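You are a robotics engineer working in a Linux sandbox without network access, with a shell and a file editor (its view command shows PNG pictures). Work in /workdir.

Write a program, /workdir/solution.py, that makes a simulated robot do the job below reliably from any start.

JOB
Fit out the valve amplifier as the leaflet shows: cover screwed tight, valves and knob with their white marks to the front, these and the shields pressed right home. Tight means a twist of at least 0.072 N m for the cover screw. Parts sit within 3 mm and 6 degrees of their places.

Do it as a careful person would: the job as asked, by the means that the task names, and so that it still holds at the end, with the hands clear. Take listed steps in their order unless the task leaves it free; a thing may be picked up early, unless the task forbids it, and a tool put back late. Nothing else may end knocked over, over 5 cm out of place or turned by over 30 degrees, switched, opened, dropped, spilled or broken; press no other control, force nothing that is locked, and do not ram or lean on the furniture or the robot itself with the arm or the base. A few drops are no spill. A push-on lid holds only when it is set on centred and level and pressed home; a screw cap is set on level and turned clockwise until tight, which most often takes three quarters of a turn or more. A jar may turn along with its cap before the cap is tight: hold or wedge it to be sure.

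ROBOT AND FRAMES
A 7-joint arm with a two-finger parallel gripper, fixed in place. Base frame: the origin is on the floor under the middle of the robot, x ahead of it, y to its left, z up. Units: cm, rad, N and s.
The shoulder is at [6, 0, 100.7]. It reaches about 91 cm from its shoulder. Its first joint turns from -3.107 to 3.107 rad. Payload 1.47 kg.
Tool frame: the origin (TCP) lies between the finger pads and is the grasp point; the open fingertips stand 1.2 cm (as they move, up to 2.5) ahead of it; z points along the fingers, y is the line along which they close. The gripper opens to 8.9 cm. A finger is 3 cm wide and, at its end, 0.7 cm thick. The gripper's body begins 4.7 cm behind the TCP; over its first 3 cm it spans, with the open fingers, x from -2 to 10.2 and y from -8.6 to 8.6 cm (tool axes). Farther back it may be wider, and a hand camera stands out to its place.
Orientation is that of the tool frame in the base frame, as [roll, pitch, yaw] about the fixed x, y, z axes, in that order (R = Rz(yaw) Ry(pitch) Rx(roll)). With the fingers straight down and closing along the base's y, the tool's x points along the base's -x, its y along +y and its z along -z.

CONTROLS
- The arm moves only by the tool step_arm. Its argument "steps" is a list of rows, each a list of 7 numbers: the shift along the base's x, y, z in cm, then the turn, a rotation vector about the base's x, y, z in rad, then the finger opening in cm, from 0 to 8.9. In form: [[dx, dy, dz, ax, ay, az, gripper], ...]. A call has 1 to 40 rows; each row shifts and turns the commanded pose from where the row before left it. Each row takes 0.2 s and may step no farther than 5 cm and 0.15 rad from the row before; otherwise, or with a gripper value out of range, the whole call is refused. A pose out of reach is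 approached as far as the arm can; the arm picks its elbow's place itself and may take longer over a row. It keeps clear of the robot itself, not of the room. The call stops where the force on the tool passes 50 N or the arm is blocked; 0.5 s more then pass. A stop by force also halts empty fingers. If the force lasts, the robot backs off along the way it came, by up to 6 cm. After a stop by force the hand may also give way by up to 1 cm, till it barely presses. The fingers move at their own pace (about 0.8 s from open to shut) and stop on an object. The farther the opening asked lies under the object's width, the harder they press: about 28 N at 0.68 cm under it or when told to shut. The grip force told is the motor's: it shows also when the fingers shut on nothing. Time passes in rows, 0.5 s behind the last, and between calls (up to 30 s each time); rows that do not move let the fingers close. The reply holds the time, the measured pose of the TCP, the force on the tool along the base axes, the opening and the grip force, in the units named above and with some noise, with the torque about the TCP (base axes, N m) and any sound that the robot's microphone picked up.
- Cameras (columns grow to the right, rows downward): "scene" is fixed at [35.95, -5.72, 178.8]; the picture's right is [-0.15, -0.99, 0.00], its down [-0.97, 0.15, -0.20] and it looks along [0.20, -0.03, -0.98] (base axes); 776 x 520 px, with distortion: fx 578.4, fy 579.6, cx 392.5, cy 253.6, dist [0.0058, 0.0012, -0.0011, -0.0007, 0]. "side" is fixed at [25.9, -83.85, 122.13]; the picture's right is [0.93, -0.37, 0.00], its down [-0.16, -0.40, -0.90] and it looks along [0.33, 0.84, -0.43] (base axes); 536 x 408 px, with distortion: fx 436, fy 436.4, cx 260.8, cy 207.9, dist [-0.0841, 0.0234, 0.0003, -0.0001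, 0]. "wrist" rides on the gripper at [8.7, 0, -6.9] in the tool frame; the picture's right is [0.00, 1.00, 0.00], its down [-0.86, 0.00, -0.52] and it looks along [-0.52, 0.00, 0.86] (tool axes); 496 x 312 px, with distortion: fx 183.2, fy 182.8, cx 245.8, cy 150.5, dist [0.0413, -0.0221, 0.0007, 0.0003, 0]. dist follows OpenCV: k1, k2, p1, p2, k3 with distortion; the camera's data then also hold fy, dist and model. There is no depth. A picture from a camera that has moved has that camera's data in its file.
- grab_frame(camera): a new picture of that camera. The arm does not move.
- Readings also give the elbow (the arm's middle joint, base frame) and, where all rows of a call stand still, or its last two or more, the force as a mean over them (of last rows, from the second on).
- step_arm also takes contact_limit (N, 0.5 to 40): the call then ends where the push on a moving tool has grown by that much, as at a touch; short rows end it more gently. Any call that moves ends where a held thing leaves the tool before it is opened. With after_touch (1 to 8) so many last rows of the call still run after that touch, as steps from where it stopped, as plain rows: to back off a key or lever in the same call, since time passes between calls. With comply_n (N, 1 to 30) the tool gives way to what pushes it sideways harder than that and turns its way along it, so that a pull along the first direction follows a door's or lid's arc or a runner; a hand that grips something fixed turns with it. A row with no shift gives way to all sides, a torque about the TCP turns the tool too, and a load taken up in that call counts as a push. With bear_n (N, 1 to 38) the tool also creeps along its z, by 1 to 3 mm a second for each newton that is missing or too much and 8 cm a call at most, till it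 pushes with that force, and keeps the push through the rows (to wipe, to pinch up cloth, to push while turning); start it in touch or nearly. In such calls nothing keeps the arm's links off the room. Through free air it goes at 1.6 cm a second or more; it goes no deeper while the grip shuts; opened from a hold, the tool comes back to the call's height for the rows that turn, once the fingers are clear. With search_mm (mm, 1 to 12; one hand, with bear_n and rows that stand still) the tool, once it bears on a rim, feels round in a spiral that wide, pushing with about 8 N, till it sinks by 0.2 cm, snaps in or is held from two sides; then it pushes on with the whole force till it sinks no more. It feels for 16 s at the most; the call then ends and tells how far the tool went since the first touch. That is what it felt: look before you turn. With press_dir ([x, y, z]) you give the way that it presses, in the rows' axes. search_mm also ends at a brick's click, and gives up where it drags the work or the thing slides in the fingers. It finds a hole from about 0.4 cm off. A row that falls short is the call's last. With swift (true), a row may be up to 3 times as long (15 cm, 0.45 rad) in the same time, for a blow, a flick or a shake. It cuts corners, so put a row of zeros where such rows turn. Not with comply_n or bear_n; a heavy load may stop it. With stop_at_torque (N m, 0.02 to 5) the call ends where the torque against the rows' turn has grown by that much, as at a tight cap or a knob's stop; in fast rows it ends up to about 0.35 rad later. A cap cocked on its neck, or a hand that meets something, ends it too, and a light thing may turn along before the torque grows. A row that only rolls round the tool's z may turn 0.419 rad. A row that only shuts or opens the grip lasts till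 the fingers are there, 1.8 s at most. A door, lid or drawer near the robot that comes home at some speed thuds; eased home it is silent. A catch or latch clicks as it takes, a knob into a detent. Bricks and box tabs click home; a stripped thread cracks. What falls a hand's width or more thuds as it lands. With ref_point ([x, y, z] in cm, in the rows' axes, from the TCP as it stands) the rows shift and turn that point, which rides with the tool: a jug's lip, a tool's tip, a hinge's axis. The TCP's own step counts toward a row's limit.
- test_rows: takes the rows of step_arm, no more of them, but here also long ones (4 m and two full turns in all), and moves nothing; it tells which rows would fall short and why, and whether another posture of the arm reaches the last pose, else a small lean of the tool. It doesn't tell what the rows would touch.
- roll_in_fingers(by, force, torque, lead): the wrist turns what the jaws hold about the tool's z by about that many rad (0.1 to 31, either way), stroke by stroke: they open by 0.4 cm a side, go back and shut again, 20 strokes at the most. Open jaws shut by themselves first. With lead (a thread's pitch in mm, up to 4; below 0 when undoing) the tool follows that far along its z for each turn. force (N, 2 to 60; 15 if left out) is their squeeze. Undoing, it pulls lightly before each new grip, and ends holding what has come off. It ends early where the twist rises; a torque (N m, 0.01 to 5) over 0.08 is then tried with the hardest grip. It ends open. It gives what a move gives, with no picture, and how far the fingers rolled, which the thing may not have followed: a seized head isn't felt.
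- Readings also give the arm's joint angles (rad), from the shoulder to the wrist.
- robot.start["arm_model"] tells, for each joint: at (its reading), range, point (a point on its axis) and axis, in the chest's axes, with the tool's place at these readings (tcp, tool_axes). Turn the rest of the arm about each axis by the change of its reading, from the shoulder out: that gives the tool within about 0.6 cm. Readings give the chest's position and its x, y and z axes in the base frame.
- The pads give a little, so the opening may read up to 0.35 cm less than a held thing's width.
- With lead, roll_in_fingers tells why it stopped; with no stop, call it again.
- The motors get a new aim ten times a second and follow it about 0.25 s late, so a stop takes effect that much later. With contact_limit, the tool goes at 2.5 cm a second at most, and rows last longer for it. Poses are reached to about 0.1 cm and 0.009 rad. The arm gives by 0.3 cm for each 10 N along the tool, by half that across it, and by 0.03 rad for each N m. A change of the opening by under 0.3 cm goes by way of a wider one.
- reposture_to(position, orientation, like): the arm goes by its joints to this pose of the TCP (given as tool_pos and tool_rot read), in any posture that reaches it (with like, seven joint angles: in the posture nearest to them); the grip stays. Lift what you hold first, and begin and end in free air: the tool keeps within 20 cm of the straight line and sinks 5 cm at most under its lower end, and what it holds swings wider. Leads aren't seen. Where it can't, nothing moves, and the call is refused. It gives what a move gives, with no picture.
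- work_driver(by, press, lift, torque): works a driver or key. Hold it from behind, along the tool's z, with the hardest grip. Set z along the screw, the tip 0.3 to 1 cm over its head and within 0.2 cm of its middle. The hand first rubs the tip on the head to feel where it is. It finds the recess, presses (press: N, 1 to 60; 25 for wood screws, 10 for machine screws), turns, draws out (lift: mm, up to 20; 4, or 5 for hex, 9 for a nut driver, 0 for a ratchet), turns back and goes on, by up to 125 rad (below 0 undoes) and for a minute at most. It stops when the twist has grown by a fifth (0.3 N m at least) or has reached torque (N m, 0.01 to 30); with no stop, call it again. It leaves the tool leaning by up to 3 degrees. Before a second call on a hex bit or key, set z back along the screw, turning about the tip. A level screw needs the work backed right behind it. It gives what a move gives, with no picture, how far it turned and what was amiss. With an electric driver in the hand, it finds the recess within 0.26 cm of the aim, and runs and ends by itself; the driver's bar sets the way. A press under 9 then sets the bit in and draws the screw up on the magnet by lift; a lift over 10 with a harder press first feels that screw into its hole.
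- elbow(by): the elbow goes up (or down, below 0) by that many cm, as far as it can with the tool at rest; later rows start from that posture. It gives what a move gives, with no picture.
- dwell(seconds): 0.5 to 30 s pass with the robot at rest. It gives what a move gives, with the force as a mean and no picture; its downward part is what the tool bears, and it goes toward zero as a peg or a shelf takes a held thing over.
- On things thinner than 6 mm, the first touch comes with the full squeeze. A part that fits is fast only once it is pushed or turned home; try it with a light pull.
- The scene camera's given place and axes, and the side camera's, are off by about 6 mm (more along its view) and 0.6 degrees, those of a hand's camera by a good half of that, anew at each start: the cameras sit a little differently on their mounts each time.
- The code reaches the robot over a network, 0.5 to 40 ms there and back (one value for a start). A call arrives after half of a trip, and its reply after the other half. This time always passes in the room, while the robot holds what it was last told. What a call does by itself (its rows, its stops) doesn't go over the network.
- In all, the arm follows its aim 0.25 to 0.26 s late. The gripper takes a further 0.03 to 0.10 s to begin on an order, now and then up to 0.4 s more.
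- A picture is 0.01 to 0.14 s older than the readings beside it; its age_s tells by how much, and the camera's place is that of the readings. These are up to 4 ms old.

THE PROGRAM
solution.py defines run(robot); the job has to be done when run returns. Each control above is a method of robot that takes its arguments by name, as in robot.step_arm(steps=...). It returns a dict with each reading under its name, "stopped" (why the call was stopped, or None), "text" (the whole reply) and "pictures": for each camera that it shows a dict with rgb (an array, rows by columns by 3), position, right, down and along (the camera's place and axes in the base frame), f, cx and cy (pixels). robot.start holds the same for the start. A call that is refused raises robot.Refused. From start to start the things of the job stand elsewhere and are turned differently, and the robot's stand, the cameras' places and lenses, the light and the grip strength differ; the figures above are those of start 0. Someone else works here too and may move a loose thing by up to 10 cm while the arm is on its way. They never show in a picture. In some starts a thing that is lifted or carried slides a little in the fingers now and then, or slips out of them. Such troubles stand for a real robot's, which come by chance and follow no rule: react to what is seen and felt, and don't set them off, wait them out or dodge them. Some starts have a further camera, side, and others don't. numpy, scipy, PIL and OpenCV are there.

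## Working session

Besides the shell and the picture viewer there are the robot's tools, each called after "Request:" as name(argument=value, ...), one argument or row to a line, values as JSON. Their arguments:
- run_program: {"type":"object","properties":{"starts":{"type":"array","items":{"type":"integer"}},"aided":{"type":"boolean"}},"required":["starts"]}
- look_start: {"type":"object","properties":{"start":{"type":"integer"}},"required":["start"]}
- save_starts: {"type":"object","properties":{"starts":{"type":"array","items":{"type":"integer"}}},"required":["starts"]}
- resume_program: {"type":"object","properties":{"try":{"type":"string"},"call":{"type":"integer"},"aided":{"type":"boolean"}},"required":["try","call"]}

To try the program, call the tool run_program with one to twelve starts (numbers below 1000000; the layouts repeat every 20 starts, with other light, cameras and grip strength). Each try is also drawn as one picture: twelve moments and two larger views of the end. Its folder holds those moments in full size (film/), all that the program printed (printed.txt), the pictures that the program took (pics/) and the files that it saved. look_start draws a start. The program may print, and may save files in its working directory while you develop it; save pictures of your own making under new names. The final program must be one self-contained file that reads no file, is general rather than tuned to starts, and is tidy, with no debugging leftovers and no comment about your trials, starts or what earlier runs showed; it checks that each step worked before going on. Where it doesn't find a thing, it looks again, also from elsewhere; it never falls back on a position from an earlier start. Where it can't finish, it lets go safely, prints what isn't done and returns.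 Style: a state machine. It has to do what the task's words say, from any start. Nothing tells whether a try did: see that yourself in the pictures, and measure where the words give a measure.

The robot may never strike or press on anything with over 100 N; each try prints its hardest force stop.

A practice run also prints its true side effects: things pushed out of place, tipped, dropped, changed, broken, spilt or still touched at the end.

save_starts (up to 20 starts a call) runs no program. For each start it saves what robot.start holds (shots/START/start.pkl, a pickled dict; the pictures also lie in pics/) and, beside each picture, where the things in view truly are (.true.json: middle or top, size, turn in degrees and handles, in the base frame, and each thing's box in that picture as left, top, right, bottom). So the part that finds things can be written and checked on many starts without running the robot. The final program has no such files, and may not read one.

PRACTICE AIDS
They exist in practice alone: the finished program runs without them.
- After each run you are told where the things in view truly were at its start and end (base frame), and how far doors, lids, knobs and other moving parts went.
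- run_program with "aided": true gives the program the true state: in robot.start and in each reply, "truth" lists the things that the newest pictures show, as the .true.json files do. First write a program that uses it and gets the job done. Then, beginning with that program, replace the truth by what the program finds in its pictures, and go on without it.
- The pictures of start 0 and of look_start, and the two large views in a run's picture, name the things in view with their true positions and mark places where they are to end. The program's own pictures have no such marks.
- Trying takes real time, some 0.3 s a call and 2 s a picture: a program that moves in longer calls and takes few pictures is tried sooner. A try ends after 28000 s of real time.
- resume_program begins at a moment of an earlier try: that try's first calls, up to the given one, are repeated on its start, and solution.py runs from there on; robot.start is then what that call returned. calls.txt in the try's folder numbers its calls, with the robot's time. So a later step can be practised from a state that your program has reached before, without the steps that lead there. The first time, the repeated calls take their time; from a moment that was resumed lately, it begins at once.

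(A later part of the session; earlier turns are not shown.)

```bash
cd /workdir; wc -l src/*; cat src/a_head.py src/b_plan.py
```

```text
  216 src/a_head.py
  343 src/b_plan.py
  237 src/c_see.py
  258 src/d_fit.py
  244 src/e_arm.py
  574 src/f_job.py
 1872 total
"""Fit out the valve amplifier: cover, two screws, knob, rectifier, driver valves, shields, power valves.

Units are cm, rad and N, in the robot's base frame. A hand pose is (x, y, z, yaw, tilt): the hand's camera
stands out toward yaw, and a positive tilt swings the fingers toward the camera's side. The chassis frame
has u toward its back and v toward its left; its front is -u.
"""
import itertools
import math
from dataclasses import dataclass, replace
from enum import Enum, auto

import cv2
import numpy as np
from scipy.optimize import least_squares
from scipy.spatial.transform import Rotation

# ---------------------------------------------------------------------------------------------------- the kit

BENCH_Z = 73.0          # nominal height of the bench; the chassis fit measures it
DECK = 5.8              # top of the chassis over the bench
POST = 5.0              # top of the cover's posts over the deck
PIN = 1.5               # length of a valve's pins
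SCREW_TWIST = 0.1       # N m at which the screwdriver is stopped, well over the 0.072 that counts as tight
GIVE = 0.03             # cm that the arm gives for each N along the tool
DOWN = np.array([0.0, 0.0, -1.0])
UP = -DOWN


@dataclass(frozen=True)
class Kind:
    """Shape of a thing: an upright box with rounded corners, which is a cylinder when half is (0, 0)."""
    half: tuple
    radius: float
    height: float
    grip_at: float = 0.0    # height of the TCP over the thing's foot while it is held

    @property
    def width(self):
        return 2 * (self.half[1] + self.radius)


KINDS = {
    'chassis': Kind((10.0, 15.0), 0.0, DECK),
    'rack': Kind((10.5, 6.0), 0.0, 2.6),
    'block': Kind((3.6, 1.8), 0.0, 2.4),
    'stand': Kind((5.25, 3.5), 0.2, 7.0),
    'other stand': Kind((5.25, 3.5), 0.2, 7.0),
    'tool': Kind((1.7, 1.7), 0.4, 22.0, 18.4),      # the blue electric screwdriver that the leaflet shows
    'other tool': Kind((1.7, 1.7), 0.6, 22.0),      # the yellow one of the kit next door
    'cover': Kind((5.0, 2.8), 0.0, 5.2, 4.2),
    'screw': Kind((0.0, 0.0), 0.45, 2.0, 4.0),
    'knob': Kind((0.0, 0.0), 1.4, 1.8, 2.85),
    'rectifier': Kind((0.0, 0.0), 1.8, 10.9, 8.2),
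    'driver': Kind((0.0, 0.0), 1.5, 9.0, 6.6),
    'shield': Kind((0.0, 0.0), 2.1, 8.1, 7.0),
    'power': Kind((0.0, 0.0), 2.3, 12.7, 9.2),
}
VALVES = ('rectifier', 'driver', 'power')
MARKED = VALVES + ('knob',)
# What a holder is stocked with: kind, u, v and height of its foot in the holder's frame.
HOLES = {'rack': (('rectifier', 4.0, -3.6, 1.1), ('driver', -4.0, -3.6, 1.1), ('driver', -8.0, 3.6, 1.1),
                  ('power', 0.0, 3.6, 1.1), ('power', 8.0, 3.6, 1.1)),
         'block': (('screw', -1.8, 0.0, 1.6), ('screw', 1.8, 0.0, 1.6)),
         'stand': (('tool', 0.0, 0.0, 0.6),), 'other stand': (('other tool', 0.0, 0.0, 0.6),)}
HOLDER = {kind: holder for holder, holes in HOLES.items() for kind, *_ in holes}
SUNK = {kind: KINDS[holder].height - foot for holder, holes in HOLES.items() for kind, _, _, foot in holes}
# What stands on the bare chassis: u, v, half sizes, radius, height over the deck.
FIXTURES = ((6.6, 11.8, 3.0, 3.0, 0.0, 5.2), (6.6, -11.8, 3.0, 3.0, 0.0, 5.2), (6.6, 0.0, 2.4, 4.5, 0.0, POST),
            (-6.0, 6.8, 0.0, 0.0, 1.9, 1.3), (-6.0, -6.8, 0.0, 0.0, 1.9, 1.3), (-6.6, 0.0, 0.0, 0.0, 0.3, 1.5))


@dataclass(frozen=True)
class Place:
    """Where a part belongs. Heights are those of the part's foot over the deck."""
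    name: str
    kind: str
    u: float
    v: float
    home: float             # when it is fitted
    meet: float             # where it first meets its counterpart
    clear: float            # where it passes over all that stands at the place

    @property
    def turn(self):
        """Yaw of the fitted part in the chassis frame; None where any will do."""
        return math.pi if self.kind in MARKED else math.pi / 2 if self.kind == 'cover' else None


PLACES = (
    Place('cover', 'cover', 6.6, 0.0, 0.0, 0.0, POST),
    Place('right screw', 'screw', 6.6, -3.9, 4.1, 5.2, 5.2),
    Place('left screw', 'screw', 6.6, 3.9, 4.1, 5.2, 5.2),
    Place('knob', 'knob', -6.6, 0.0, 0.2, 1.5, 1.5),
    Place('rectifier', 'rectifier', -0.2, 0.0, -PIN, 0.0, 0.0),
    Place('right driver valve', 'driver', -6.0, -6.8, -PIN, 0.0, 1.3),
    Place('left driver valve', 'driver', -6.0, 6.8, -PIN, 0.0, 1.3),
    Place('right shield', 'shield', -6.0, -6.8, 0.0, 1.3, 7.6),
    Place('left shield', 'shield', -6.0, 6.8, 0.0, 1.3, 7.6),
    Place('right power valve', 'power', -0.4, -11.8, -PIN, 0.0, 0.0),
    Place('left power valve', 'power', -0.4, 11.8, -PIN, 0.0, 0.0),
)
# Where the screwdriver's tip works.
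HEADS = tuple(replace(place, kind='tool', home=5.42, meet=5.92, clear=6.1) for place in PLACES if place.kind == 'screw')


def way_back(name, kind):
    """The place of a part that goes back to where it stood; heights count from its foot there."""
    return Place(name, kind, 0.0, 0.0, 0.0, SUNK.get(kind, 0.0), SUNK.get(kind, 0.0))


STEPS = (*(('fit', place) for place in PLACES[:3]), *(('tighten', head) for head in HEADS),
         ('put back', way_back('screwdriver', 'tool')), *(('fit', place) for place in PLACES[3:]))


@dataclass(eq=False)
class Thing:
    """A thing on the bench. The yaw of a knob or a valve is the direction of its white mark."""
    kind: str
    foot: np.ndarray
    yaw: float = 0.0
    score: float = 0.0
    hole: tuple = None      # the holder's kind and the hole's number, for what stands in a holder

    def is_like(self, other):
        return other is not None and self.kind == other.kind and math.dist(self.foot, other.foot) < 1.7

    def point(self, u, v, w=0.0):
        return self.foot + rot_z(self.yaw) @ [u, v, w]

    def prism(self):
        shape = KINDS[self.kind]
        return (*self.foot[:2], self.yaw, *shape.half, shape.radius, self.foot[2] + shape.height)


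class Trouble(Exception):
    """A step did not work; the state machine decides what follows."""


# --------------------------------------------------------------------------------------------------- geometry

def wrap(angle):
    return (angle + math.pi) % (2 * math.pi) - math.pi


def unit(v):
    return v / np.maximum(np.linalg.norm(v, axis=-1, keepdims=True), 1e-9)


def rot_z(angle):
    c, s = math.cos(angle), math.sin(angle)
    return np.array([[c, -s, 0.0], [s, c, 0.0], [0.0, 0.0, 1.0]])


def tool_axes(yaw, tilt):
    """Rotation matrices of the tool for one or many yaws and tilts."""
    yaw, tilt = np.broadcast_arrays(np.asarray(yaw, float), np.asarray(tilt, float))
    cy, sy, ct, st = np.cos(yaw), np.sin(yaw), np.cos(tilt), np.sin(tilt)
    return np.stack([np.stack([cy * ct, sy, cy * st], -1), np.stack([sy * ct, -cy, sy * st], -1),
                     np.stack([st, 0 * st, -ct], -1)], -2)


def shifted(pose, shift):
    return np.r_[pose[:3] + shift, pose[3:]]


@dataclass
class Hold:
    """How a part sits in the fingers."""
    kind: str
    foot: np.ndarray        # the part's foot in the tool frame
    lean: float             # the tool's tilt at which the part is upright
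    spin: float             # the part's yaw less the tool's

    @classmethod
    def planned(cls, kind, lean, spin, aside=0.0, higher=0.0):
        """The hold that keeps the fingertips' lower corner off whatever the part stands on."""
        shape, inward = KINDS[kind], tool_axes(0.0, lean).T
        if kind == 'screw':
            return cls(kind, np.array([-0.7 * np.sign(lean), 0.0, 2.5]) + inward @ DOWN * 1.5, lean, spin)
        if kind == 'knob':
            rise = 0.35 + higher + abs(math.sin(lean)) * (1.5 + aside * np.sign(lean))
            return cls(kind, np.array([aside, 0.0, 2.5]) + inward @ DOWN * rise, lean, spin)
        return cls(kind, inward @ [aside, 0.0, -shape.grip_at - higher], lean, spin)

    def pose(self, foot, yaw):
        """The hand pose that has the part upright, with this foot and yaw."""
        turn = yaw - self.spin
        return np.r_[foot - tool_axes(turn, self.lean) @ self.foot, turn, self.lean]

    def moved(self, before, after):
        """This hold, shifted and tilted as the one before is into the one after."""
        return replace(self, foot=self.foot + after.foot - before.foot, lean=self.lean + after.lean - before.lean)

    def top(self):
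        """The middle of the part's top in the tool frame."""
        return self.foot + self.axes()[:, 2] * KINDS[self.kind].height

    def bite(self):
        """How much of the part's height lies between the pads."""
        return KINDS[self.kind].height - (self.foot[2] - 2.5) / math.cos(self.lean)

    def axes(self):
        """The part's axes in the tool frame."""
        return tool_axes(0.0, self.lean).T @ rot_z(self.spin)

    def spheres(self):
        shape = KINDS[self.kind]
        if self.kind == 'cover':
            own = [(x, y, 1.4, 1.8) for x in (-3.7, -1.2, 1.2, 3.7) for y in (-1.5, 1.5)]
        elif self.kind == 'tool':
            own = [(0.0, 0.0, z, 0.5) for z in (0.5, 2.0, 4.0, 6.0)] + [(0.0, 0.0, z, 2.6) for z in (10.0, 13.0, 16.0, 19.0, 20.5)]
        else:
            r = min(shape.radius, 1.2)
            own = [(0.0, 0.0, r, r)] + [(0.0, 0.0, z, shape.radius) for z in np.arange(3.0, shape.height - 1, 2.0)]
        own = np.array(own)
        return np.c_[own[:, :3] @ self.axes().T + self.foot, own[:, 3]]


# --------------------------------------------------------------------------------------------------- planning

CAMERA_IN_TOOL = np.array([8.673, -0.008, -6.957])
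MAX_ROLL = 2.8          # the last joint stays inside this
LEANS = np.radians([0, 7, -7, 13, -13, 19, -19, 25, -25, 32, -32])
TOOL_LEANS = np.radians(np.arange(0, 56, 5))
# How far off its middle and how much higher than usual each kind may be held where room is short.
SHIFTS = {kind: ((0.0,), (0.0,)) for kind in KINDS} | {
    'cover': ((0.0, 1.0, -1.0, 2.0, -2.0, 3.0, -3.0), (0.0, 0.7, 1.4)), 'knob': ((0.0, 0.9, -0.9), (0.0, 0.3, 0.6)),
    'tool': ((0.0, 1.2), (0.0,))}


def tip_length(opening):
    """How far the fingertips stand ahead of the TCP."""
    return float(np.interp(opening, [0.0, 3.0, 4.2, 5.6, 7.2, 8.9], [2.5, 2.5, 2.4, 2.2, 1.85, 1.25]))


def hand_spheres(opening):
    """Spheres (x, y, z, radius) in the tool frame that fill out the hand."""
    half, tip = opening / 2, tip_length(opening)
    spheres = [(0, 0, -7.0, 2.5), (0, 0, -17, 4.5), (0, 0, -22, 4.8),
               (9.3, 0, -8, 2.1), (6, 0, -10.6, 1.3), (-4.2, 0, -9.4, 2.0), (-4.2, 0, -11.4, 2.0)]
    pivot, knuckle = np.array([half + 1.1, tip - 4.4]), np.array([4.2 + 0.72 * half, tip - 6.7 - 0.28 * half])
    for side in (-1, 1):
        spheres += [(x, side * (half + out), tip - back, r) for x in (-1.0, 1.0)
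                    for out, back, r in ((0.35, 0.5, 0.5), (0.45, 1.5, 0.65), (0.6, 2.7, 0.8))]
        spheres += [(0, side * y, z, 1.55) for y, z in (pivot, (pivot + knuckle) / 2, knuckle, (knuckle + (4.5, -9.5)) / 2)]
        spheres += [(0, side * y, z, r) for y, z, r in ((2.9, -6.9, 2.5), (2.3, -9.8, 3.1), (1.6, -12.8, 3.7))]
    return np.array(spheres, float)


def prism_gaps(points, prisms):
    """Level distance from points to the outlines of upright prisms, one column for each prism."""
    dx, dy = points[..., 0, None] - prisms[:, 0], points[..., 1, None] - prisms[:, 1]
    c, s = np.cos(prisms[:, 2]), np.sin(prisms[:, 2])
    u, v = np.abs(c * dx + s * dy) - prisms[:, 3], np.abs(c * dy - s * dx) - prisms[:, 4]
    return np.hypot(np.maximum(u, 0), np.maximum(v, 0)) + np.minimum(np.maximum(u, v), 0) - prisms[:, 5]


class Kinematics:
    """The arm with its elbow straight up, solved for many poses at once."""

    def __init__(self, start):
        model, chest = start['arm_model'], np.array(start['chest axes']).T
        points = np.array(model['point']) @ chest.T + start['chest position']
        tcp = chest @ model['tcp'] + start['chest position']
        self.shoulder, elbow, wrist = points[1], points[3], points[5]
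        self.upper, self.fore = np.linalg.norm(elbow - self.shoulder), np.linalg.norm(wrist - elbow)
        self.fore_skew = math.acos(unit(wrist - elbow) @ unit(chest @ model['axis'][4]))
        self.upper_skew = math.acos(unit(elbow - self.shoulder) @ unit(chest @ model['axis'][2]))
        local = Rotation.from_euler('xyz', start['tool_rot']).inv().apply(wrist - tcp)
        self.hand, self.offset = -local[2], math.hypot(*local[:2])
        self.roll_zero = model['at'][6] + math.atan2(local[1], local[0])

    def azimuth(self, point):
        return math.atan2(point[1] - self.shoulder[1], point[0] - self.shoulder[0])

    def polar(self, pose, roll=0.0):
        """Azimuth, radius, height, yaw from the azimuth (wound as the last joint's roll tells), tilt."""
        azimuth, radius = self.azimuth(pose), math.dist(pose[:2], self.shoulder[:2])
        return np.array([azimuth, radius, pose[2], wrap(pose[3] - azimuth + roll) - roll, pose[4]])

    def from_polar(self, polar):
        azimuth, radius, z, yaw, tilt = np.moveaxis(polar, -1, 0)
        return np.stack([self.shoulder[0] + radius * np.cos(azimuth), self.shoulder[1] + radius * np.sin(azimuth),
                         z, yaw + azimuth, tilt], -1)

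    def solve(self, poses):
        """Joint angles, the wrist's place and the reach that is left, for each pose."""
        axes = tool_axes(poses[:, 3], poses[:, 4])
        along = axes[:, :, 2]
        hub = poses[:, :3] - self.hand * along
        forward = unit((hub - self.shoulder) * [1, 1, 0])
        for _ in range(10):
            out = unit(forward - along * np.sum(forward * along, 1, keepdims=True))
            wrist = hub - self.offset * out
            x, y, z = (wrist - self.shoulder).T
            span = np.sqrt(x * x + y * y + z * z)
            reached = np.minimum(span, self.upper + self.fore - 1e-3)
            rise, base = np.arcsin(z / span), np.arctan2(y, x)
            at_wrist = np.arccos(np.clip((self.fore ** 2 + reached ** 2 - self.upper ** 2) / (2 * self.fore * reached), -1, 1))
            slope = rise - at_wrist - self.fore_skew
            forward = np.stack([np.cos(base) * np.cos(slope), np.sin(base) * np.cos(slope), np.sin(slope)], 1)
        at_shoulder = np.arcsin(np.clip(np.sin(at_wrist) * self.fore / self.upper, -1, 1))
        left = np.stack([-np.sin(base), np.cos(base), 0 * base], 1)
        hinge = unit(np.cross(forward, along))
        joints = np.stack([
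            base, math.pi / 2 - rise - at_shoulder - self.upper_skew, 0 * base,
            at_shoulder + at_wrist + self.upper_skew + self.fore_skew,
            np.arctan2(np.sum(np.cross(left, hinge) * forward, 1), np.sum(left * hinge, 1)),
            np.arccos(np.clip(np.sum(forward * along, 1), -1, 1)),
            wrap(self.roll_zero - np.arctan2(-np.sum(out * axes[:, :, 1], 1), -np.sum(out * axes[:, :, 0], 1)))], 1)
        return joints, wrist, self.upper + self.fore - span

    @staticmethod
    def strain(joints, spare):
        """0 for an easy posture, 1 at the edge of what the arm follows well."""
        return np.maximum.reduce([(3.0 - spare) / 2.5, (0.65 - joints[:, 5]) / 0.3, (joints[:, 3] - 2.6) / 0.3,
                                  (np.abs(joints[:, 6]) - MAX_ROLL + 0.3) / 0.3, (np.abs(joints[:, 4]) - 1.2) / 0.5,
                                  0 * spare])


class Planner:
    """Chooses holds and paths that the arm can follow and that keep the hand off the known things."""

    def __init__(self, kinematics, world):
        self.kin, self.world = kinematics, world

    def judge(self, poses, spheres, prisms):
        """Strain, clearance from known things and clearance from unknown ground, for each pose."""
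        joints, wrist, spare = self.kin.solve(poses)
        centres = poses[:, None, :3] + np.einsum('nij,kj->nki', tool_axes(poses[:, 3], poses[:, 4]), spheres[:, :3])
        centres, radii = np.concatenate([centres, wrist[:, None]], 1), np.r_[spheres[:, 3], 7.0]
        aside, above = prism_gaps(centres, prisms), centres[..., 2, None] - prisms[:, 6]
        gaps = np.hypot(np.maximum(aside, 0), np.maximum(above, 0)) + np.minimum(np.maximum(aside, above), 0)
        large = radii > 1.5
        unknown = self.world.unknown_gaps(centres[:, large], self.kin.shoulder) - radii[large]
        return self.kin.strain(joints, spare), (gaps.min(2) - radii).min(1), unknown.min(1), joints[:, 6]

    def cost(self, poses, spheres, prisms, least=0.15):
        """Cost of each of several short runs of poses; infinite where the hand cannot go."""
        strain, gap, unknown, _ = (a.reshape(poses.shape[:2]) for a in self.judge(poses.reshape(-1, 5), spheres, prisms))
        strain, gap, unknown = strain.max(1), gap.min(1), unknown.min(1)
        cost = 2 * strain ** 2 + 3 * np.maximum(1.3 - gap, 0) ** 2 + 0.4 * np.maximum(0.5 - unknown, 0)
        return np.where((strain > 1) | (gap < least), np.inf, cost)

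    def opening_for(self, kind):
        return KINDS[kind].width + {'cover': 1.8, 'tool': 2.4}.get(kind, 1.4)

    def hover(self, grasp, thing):
        """The pose from which the hand looks at a thing and goes in to it."""
        top = max(thing.foot[2] + KINDS[thing.kind].height + 5.0, self.world.bench + 11.5)
        return shifted(grasp, -tool_axes(*grasp[3:])[:, 2] * (top - grasp[2]) / math.cos(grasp[4]))

    def choose_hold(self, thing, place):
        """The cheapest hold that serves both where the thing stands and at its place, after its cost."""
        spins = np.radians(np.arange(-180, 180, {'cover': 180, 'tool': 90}.get(thing.kind, 10)))
        leans, places = (TOOL_LEANS, HEADS) if thing.kind == 'tool' else (LEANS, [place])
        spheres, prisms = hand_spheres(self.opening_for(thing.kind)), self.world.prisms(without=thing)
        best = (math.inf, None)
        for extra, aside, higher in sorted((0.15 * a * a + 0.7 * h, a, h) for a, h in itertools.product(*SHIFTS[thing.kind])):
            if extra >= best[0]:
                break
            holds, picks = [], []
            for lean, spin in itertools.product(leans, spins):
                hold = Hold.planned(thing.kind, lean, spin, aside, higher)
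                grasp = hold.pose(thing.foot, thing.yaw)
                if hold.bite() > 0.4:
                    hover = self.hover(grasp, thing)
                    holds.append(hold)
                    picks.append([grasp, (2 * grasp + hover) / 3, hover, shifted(grasp, UP * self.world.pull_out(thing))])
            if not holds:
                continue
            cost = self.cost(np.array(picks), spheres, prisms) + extra
            cost += [self.own_cost(hold) for hold in holds]
            for index in np.argsort(cost)[:120]:
                if cost[index] < best[0]:
                    setting = max(self.choose_yaw(holds[index], each)[1] for each in places)
                    best = min(best, (cost[index] + setting, holds[index]), key=lambda option: option[0])
        return best

    @staticmethod
    def own_cost(hold):
        """An upright hand is best, but its camera should see a valve's stripe, and the screwdriver's top and side."""
        leaning = 0.006 * (math.degrees(hold.lean) - 22.0 * (hold.kind == 'tool')) ** 2
        return leaning + (hold.spin ** 2 + 6 * max(abs(hold.spin) - 0.5, 0) ** 2) * (hold.kind in VALVES)

    def choose_yaw(self, hold, place):
        """The part's yaw at its place, where that is free, and the cost of setting it there."""
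        if place.turn is None:
            yaws = hold.spin + np.radians(np.arange(-180, 180, 15))
        else:
            yaws = self.world.chassis.yaw + place.turn + np.array([0.0, math.pi] if place.kind == 'cover' else [0.0])
        stages = ((place.home - 0.3, -0.35 * (place.kind == 'tool')), (place.meet, 0.0), (place.clear + 2.0, 0.0))
        poses = np.array([[hold.pose(self.world.site(place) + UP * height, yaw + turn) for height, turn in stages] for yaw in yaws])
        cost = self.cost(poses, hand_spheres(self.opening_for(hold.kind)), self.world.prisms(around=place))
        cost += 0.05 * np.abs([self.kin.polar(run[0])[3] for run in poses])
        return float(yaws[np.argmin(cost)]), float(cost.min())

    def choose_press(self, hold, place, yaw):
        """The shut fingertips on a part's top, told as a hold of that part; as upright as the arm's reach allows."""
        for lean in np.linspace(0.0, hold.lean, 4):
            corner = np.array([-1.2 * np.clip(lean / 0.1, -1, 1), 0.0, 2.5])
            press = Hold(hold.kind, corner + tool_axes(0.0, lean).T @ DOWN * KINDS[hold.kind].height, lean, hold.spin)
            poses = np.array([[press.pose(self.world.site(place) + UP * height, yaw) for height in (place.home, place.meet + 1)]])
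            if np.isfinite(self.cost(poses, hand_spheres(0.0), self.world.prisms(around=place))[0]):
                break
        return press

    def view(self, target, start, height, side=None, slant=0.4, yaws=np.arange(-2.5, 2.6, 0.5), tilts=(0.0, 0.3, -0.3)):
        """A pose near start with the camera about that high over the target, and by that slant to that side of it."""
        azimuth, poses, extras = self.kin.azimuth(target), [], []
        for yaw, tilt, off, higher in itertools.product(yaws, tilts, (0.4, 0.2, 0.6), (0.0, 4.0, -4.0)):
            axes = tool_axes(azimuth + yaw, tilt)
            sight = axes @ [-off, 0.0, 1.0]
            camera = target + sight / sight[2] * (height + higher)
            pose = np.r_[camera - axes @ CAMERA_IN_TOOL, azimuth + yaw, tilt]
            extra = 0.02 * math.dist(pose[:3], start[:3]) + 0.25 * abs(yaw - self.kin.polar(start)[3])
            extra += 0.5 * abs(tilt) + 1.5 * abs(off - 0.4) + 0.1 * abs(higher) + 5 * max(0.8 + sight[2] / np.linalg.norm(sight), 0)
            if side is not None:
                extra += 0.5 * np.linalg.norm((camera - target)[:2] - slant * height * rot_z(side)[:2, 0])
            poses.append([pose])
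            extras.append(extra)
        cost = self.cost(np.array(poses), hand_spheres(8.9), self.world.prisms(), least=2.0) + extras
        if not np.isfinite(cost.min()):
            raise Trouble('there is no pose to look from')
        return poses[np.argmin(cost)][0]

    def between(self, corners):
        """Poses along the legs that join polar corners, one for each row of a move."""
        poses = []
        for a, b in zip(corners, corners[1:]):
            d = b - a
            length = math.sqrt((d[0] * max(a[1], b[1])) ** 2 + d[1] ** 2 + d[2] ** 2)
            count = math.ceil(max(length / 3.2, math.hypot(d[3] + d[0], d[4]) / 0.125) - 1e-6)
            poses += [a + d * k / count for k in range(1, count + 1)]
        return self.kin.from_polar(np.array(poses or [corners[-1]]))

    def route(self, start, roll, goal, spheres, steady):
        """The shortest of a family of up, across and down paths that keeps well clear; a steady one keeps the tilt."""
        a, b = self.kin.polar(start, roll), self.kin.polar(goal)
        prisms = self.world.prisms()
        end_strain, end_gap, _, _ = self.judge(np.array([start, goal]), spheres, prisms)
        families = [[a, b]]
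        for rise, radius, early in itertools.product((0, 3, 6, 10, 14, 19), (99, 68, 62, 54, 45), (0.0, 0.5, 1.0)):
            if (radius < 99 and radius >= max(a[1], b[1])) or (early and radius == 99):
                continue
            height, sides = max(a[2], b[2]) + rise, []
            for end in (a, b):
                straight = np.r_[end[:2], end[2] + early * (height - end[2]), end[3:]]
                upright = end[1] > radius and not steady
                sides.append([end, straight, np.r_[end[0], min(end[1], radius), height, end[3], end[4] * (not upright)]])
            families.append(sides[0] + sides[1][::-1])
        best = (math.inf, None)
        for path in sorted(map(self.between, families), key=len):
            if 0.03 * len(path) >= best[0]:
                break
            strain, gap, unknown, rolls = self.judge(path, spheres, prisms)
            near = [np.linalg.norm(path[:, :3] - end[:3], axis=1) for end in (start, goal)]
            wanted = np.minimum.reduce([np.full(len(path), 3.0)] + [g + 0.25 * d for g, d in zip(end_gap, near)])
            leaving = np.arange(len(path)) < 4
            allowed = np.where(leaving, max(1.1, end_strain[0]), 1.1)
            jumps = np.abs(np.diff(rolls))[3:]
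            if (strain > allowed).any() or (jumps > 0.6).any() or (gap < np.minimum(wanted - 0.3, 0.5)).any():
                continue
            cost = 0.03 * len(path) + 1.5 * max((wanted - gap).max(), 0) + 0.3 * max(-unknown.min(), 0)
            best = min(best, (cost, path), key=lambda option: option[0])
        return best[1]


class World:
    """What is known of the bench."""

    def __init__(self):
        self.chassis = None
        self.loose = []         # holders, and the parts that stand by themselves
        self.emptied = set()    # the holders' holes that parts were taken from
        self.fitted = []        # places that have their part
        self.visited = []       # outlines of parts that were taken away: free ground

    @property
    def bench(self):
        return BENCH_Z if self.chassis is None else self.chassis.foot[2]

    def site(self, place):
        return self.chassis.point(place.u, place.v, DECK)

    def at_home(self, place, chassis=None):
        chassis = chassis or self.chassis
        return Thing(place.kind, chassis.point(place.u, place.v, DECK + place.home), chassis.yaw + (place.turn or 0.0))

    def contents(self, holder):
        return [Thing(kind, holder.point(*at), wrap(holder.yaw + math.pi), hole=(holder.kind, number))
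                for number, (kind, *at) in enumerate(HOLES.get(holder.kind, ())) if (holder.kind, number) not in self.emptied]

    def unfitted(self):
        return self.loose + [thing for holder in self.loose for thing in self.contents(holder)]

    def of_kind(self, kind):
        return [thing for thing in self.unfitted() if thing.kind == kind]

    def wanted(self, kind):
        """How many things of a kind should stand about."""
        return 1 if kind in HOLES else sum(place.kind == kind and place not in self.fitted for place in PLACES)

    def lacks(self, kind):
        """Whether too few things of a kind are known, not counting those that were looked for in vain."""
        return sum(thing.score > 0 for thing in self.of_kind(kind)) < self.wanted(kind)

    def doubt(self, kind):
        for thing in self.of_kind(kind):
            thing.score = 0.0

    def is_free(self, thing, others):
        """Whether a thing could stand there, beside the chassis and these others."""
        prisms = np.array([other.prism() for other in [self.chassis, *others]])
        return prism_gaps(thing.foot, prisms).min() > 0.3 * KINDS[thing.kind].width

    def merge(self, kind, found, picture):
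        """Take new finds as the last word. Former ones stay while too few are known, first those that are out of view."""
        former = [thing for thing in self.of_kind(kind) if all(math.dist(thing.foot, new.foot) > 3.0 for new in found)]
        former.sort(key=lambda thing: (thing.score == 0, bool(picture.shows(thing.foot))))
        self.loose = [thing for thing in self.loose if thing.kind != kind] + (found + former)[:self.wanted(kind)]

    def take(self, part):
        self.loose = [thing for thing in self.loose if not thing.is_like(part)]
        self.emptied.add(part.hole)
        if part.kind != 'tool':
            self.visited.append(part.prism())

    def restore(self, part):
        self.emptied.discard(part.hole)
        if part.hole is None:
            self.loose.append(part)

    @staticmethod
    def pull_out(thing):
        """How far a part must rise straight up to be free of what it stands in."""
        return SUNK.get(thing.kind, 0.0) + 1.0

    def hole_offset(self, cover, place):
        """How far the cover's hole is off the post at a screw's place."""
        return (cover.point(place.v, 0.0) - self.site(place))[:2]

    def prisms(self, without=None, around=None):
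        """Outlines (x, y, yaw, half sizes, radius, top) of the obstacles, less those that the hand works at."""
        rows = [thing.prism() for thing in self.unfitted() if not thing.is_like(without)
                and not (without and (without.kind, thing.kind) == ('screw', 'block'))]
        own = [(*self.chassis.point(u, v)[:2], self.chassis.yaw, a, b, r, self.bench + DECK + h) for u, v, a, b, r, h in FIXTURES]
        own += [self.at_home(place).prism() for place in self.fitted] + [self.chassis.prism()]
        if around is not None:
            own = [row for row in own if prism_gaps(self.site(around), np.array([row]))[0] > 0]
        return np.array(rows + own + [(0.0, 0.0, 0.0, 0.0, 0.0, 500.0, self.bench - 1.5)])

    def unknown_gaps(self, points, shoulder):
        """Behind the work, ground that is not known is taken to rise like a leaning leaflet."""
        known = [thing.prism() for thing in self.loose if 'stand' not in thing.kind]
        away = prism_gaps(points, np.array(known + self.visited + [self.chassis.prism()])).min(-1) - 4.0
        behind = np.linalg.norm(points[..., :2] - shoulder[:2], axis=-1) - math.dist(self.chassis.foot[:2], shoulder[:2]) - 14.0
        over = points[..., 2] - self.bench
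        return np.maximum((over - 2.2 * np.minimum(away, behind)) / 2.42, over - 32.0)
```

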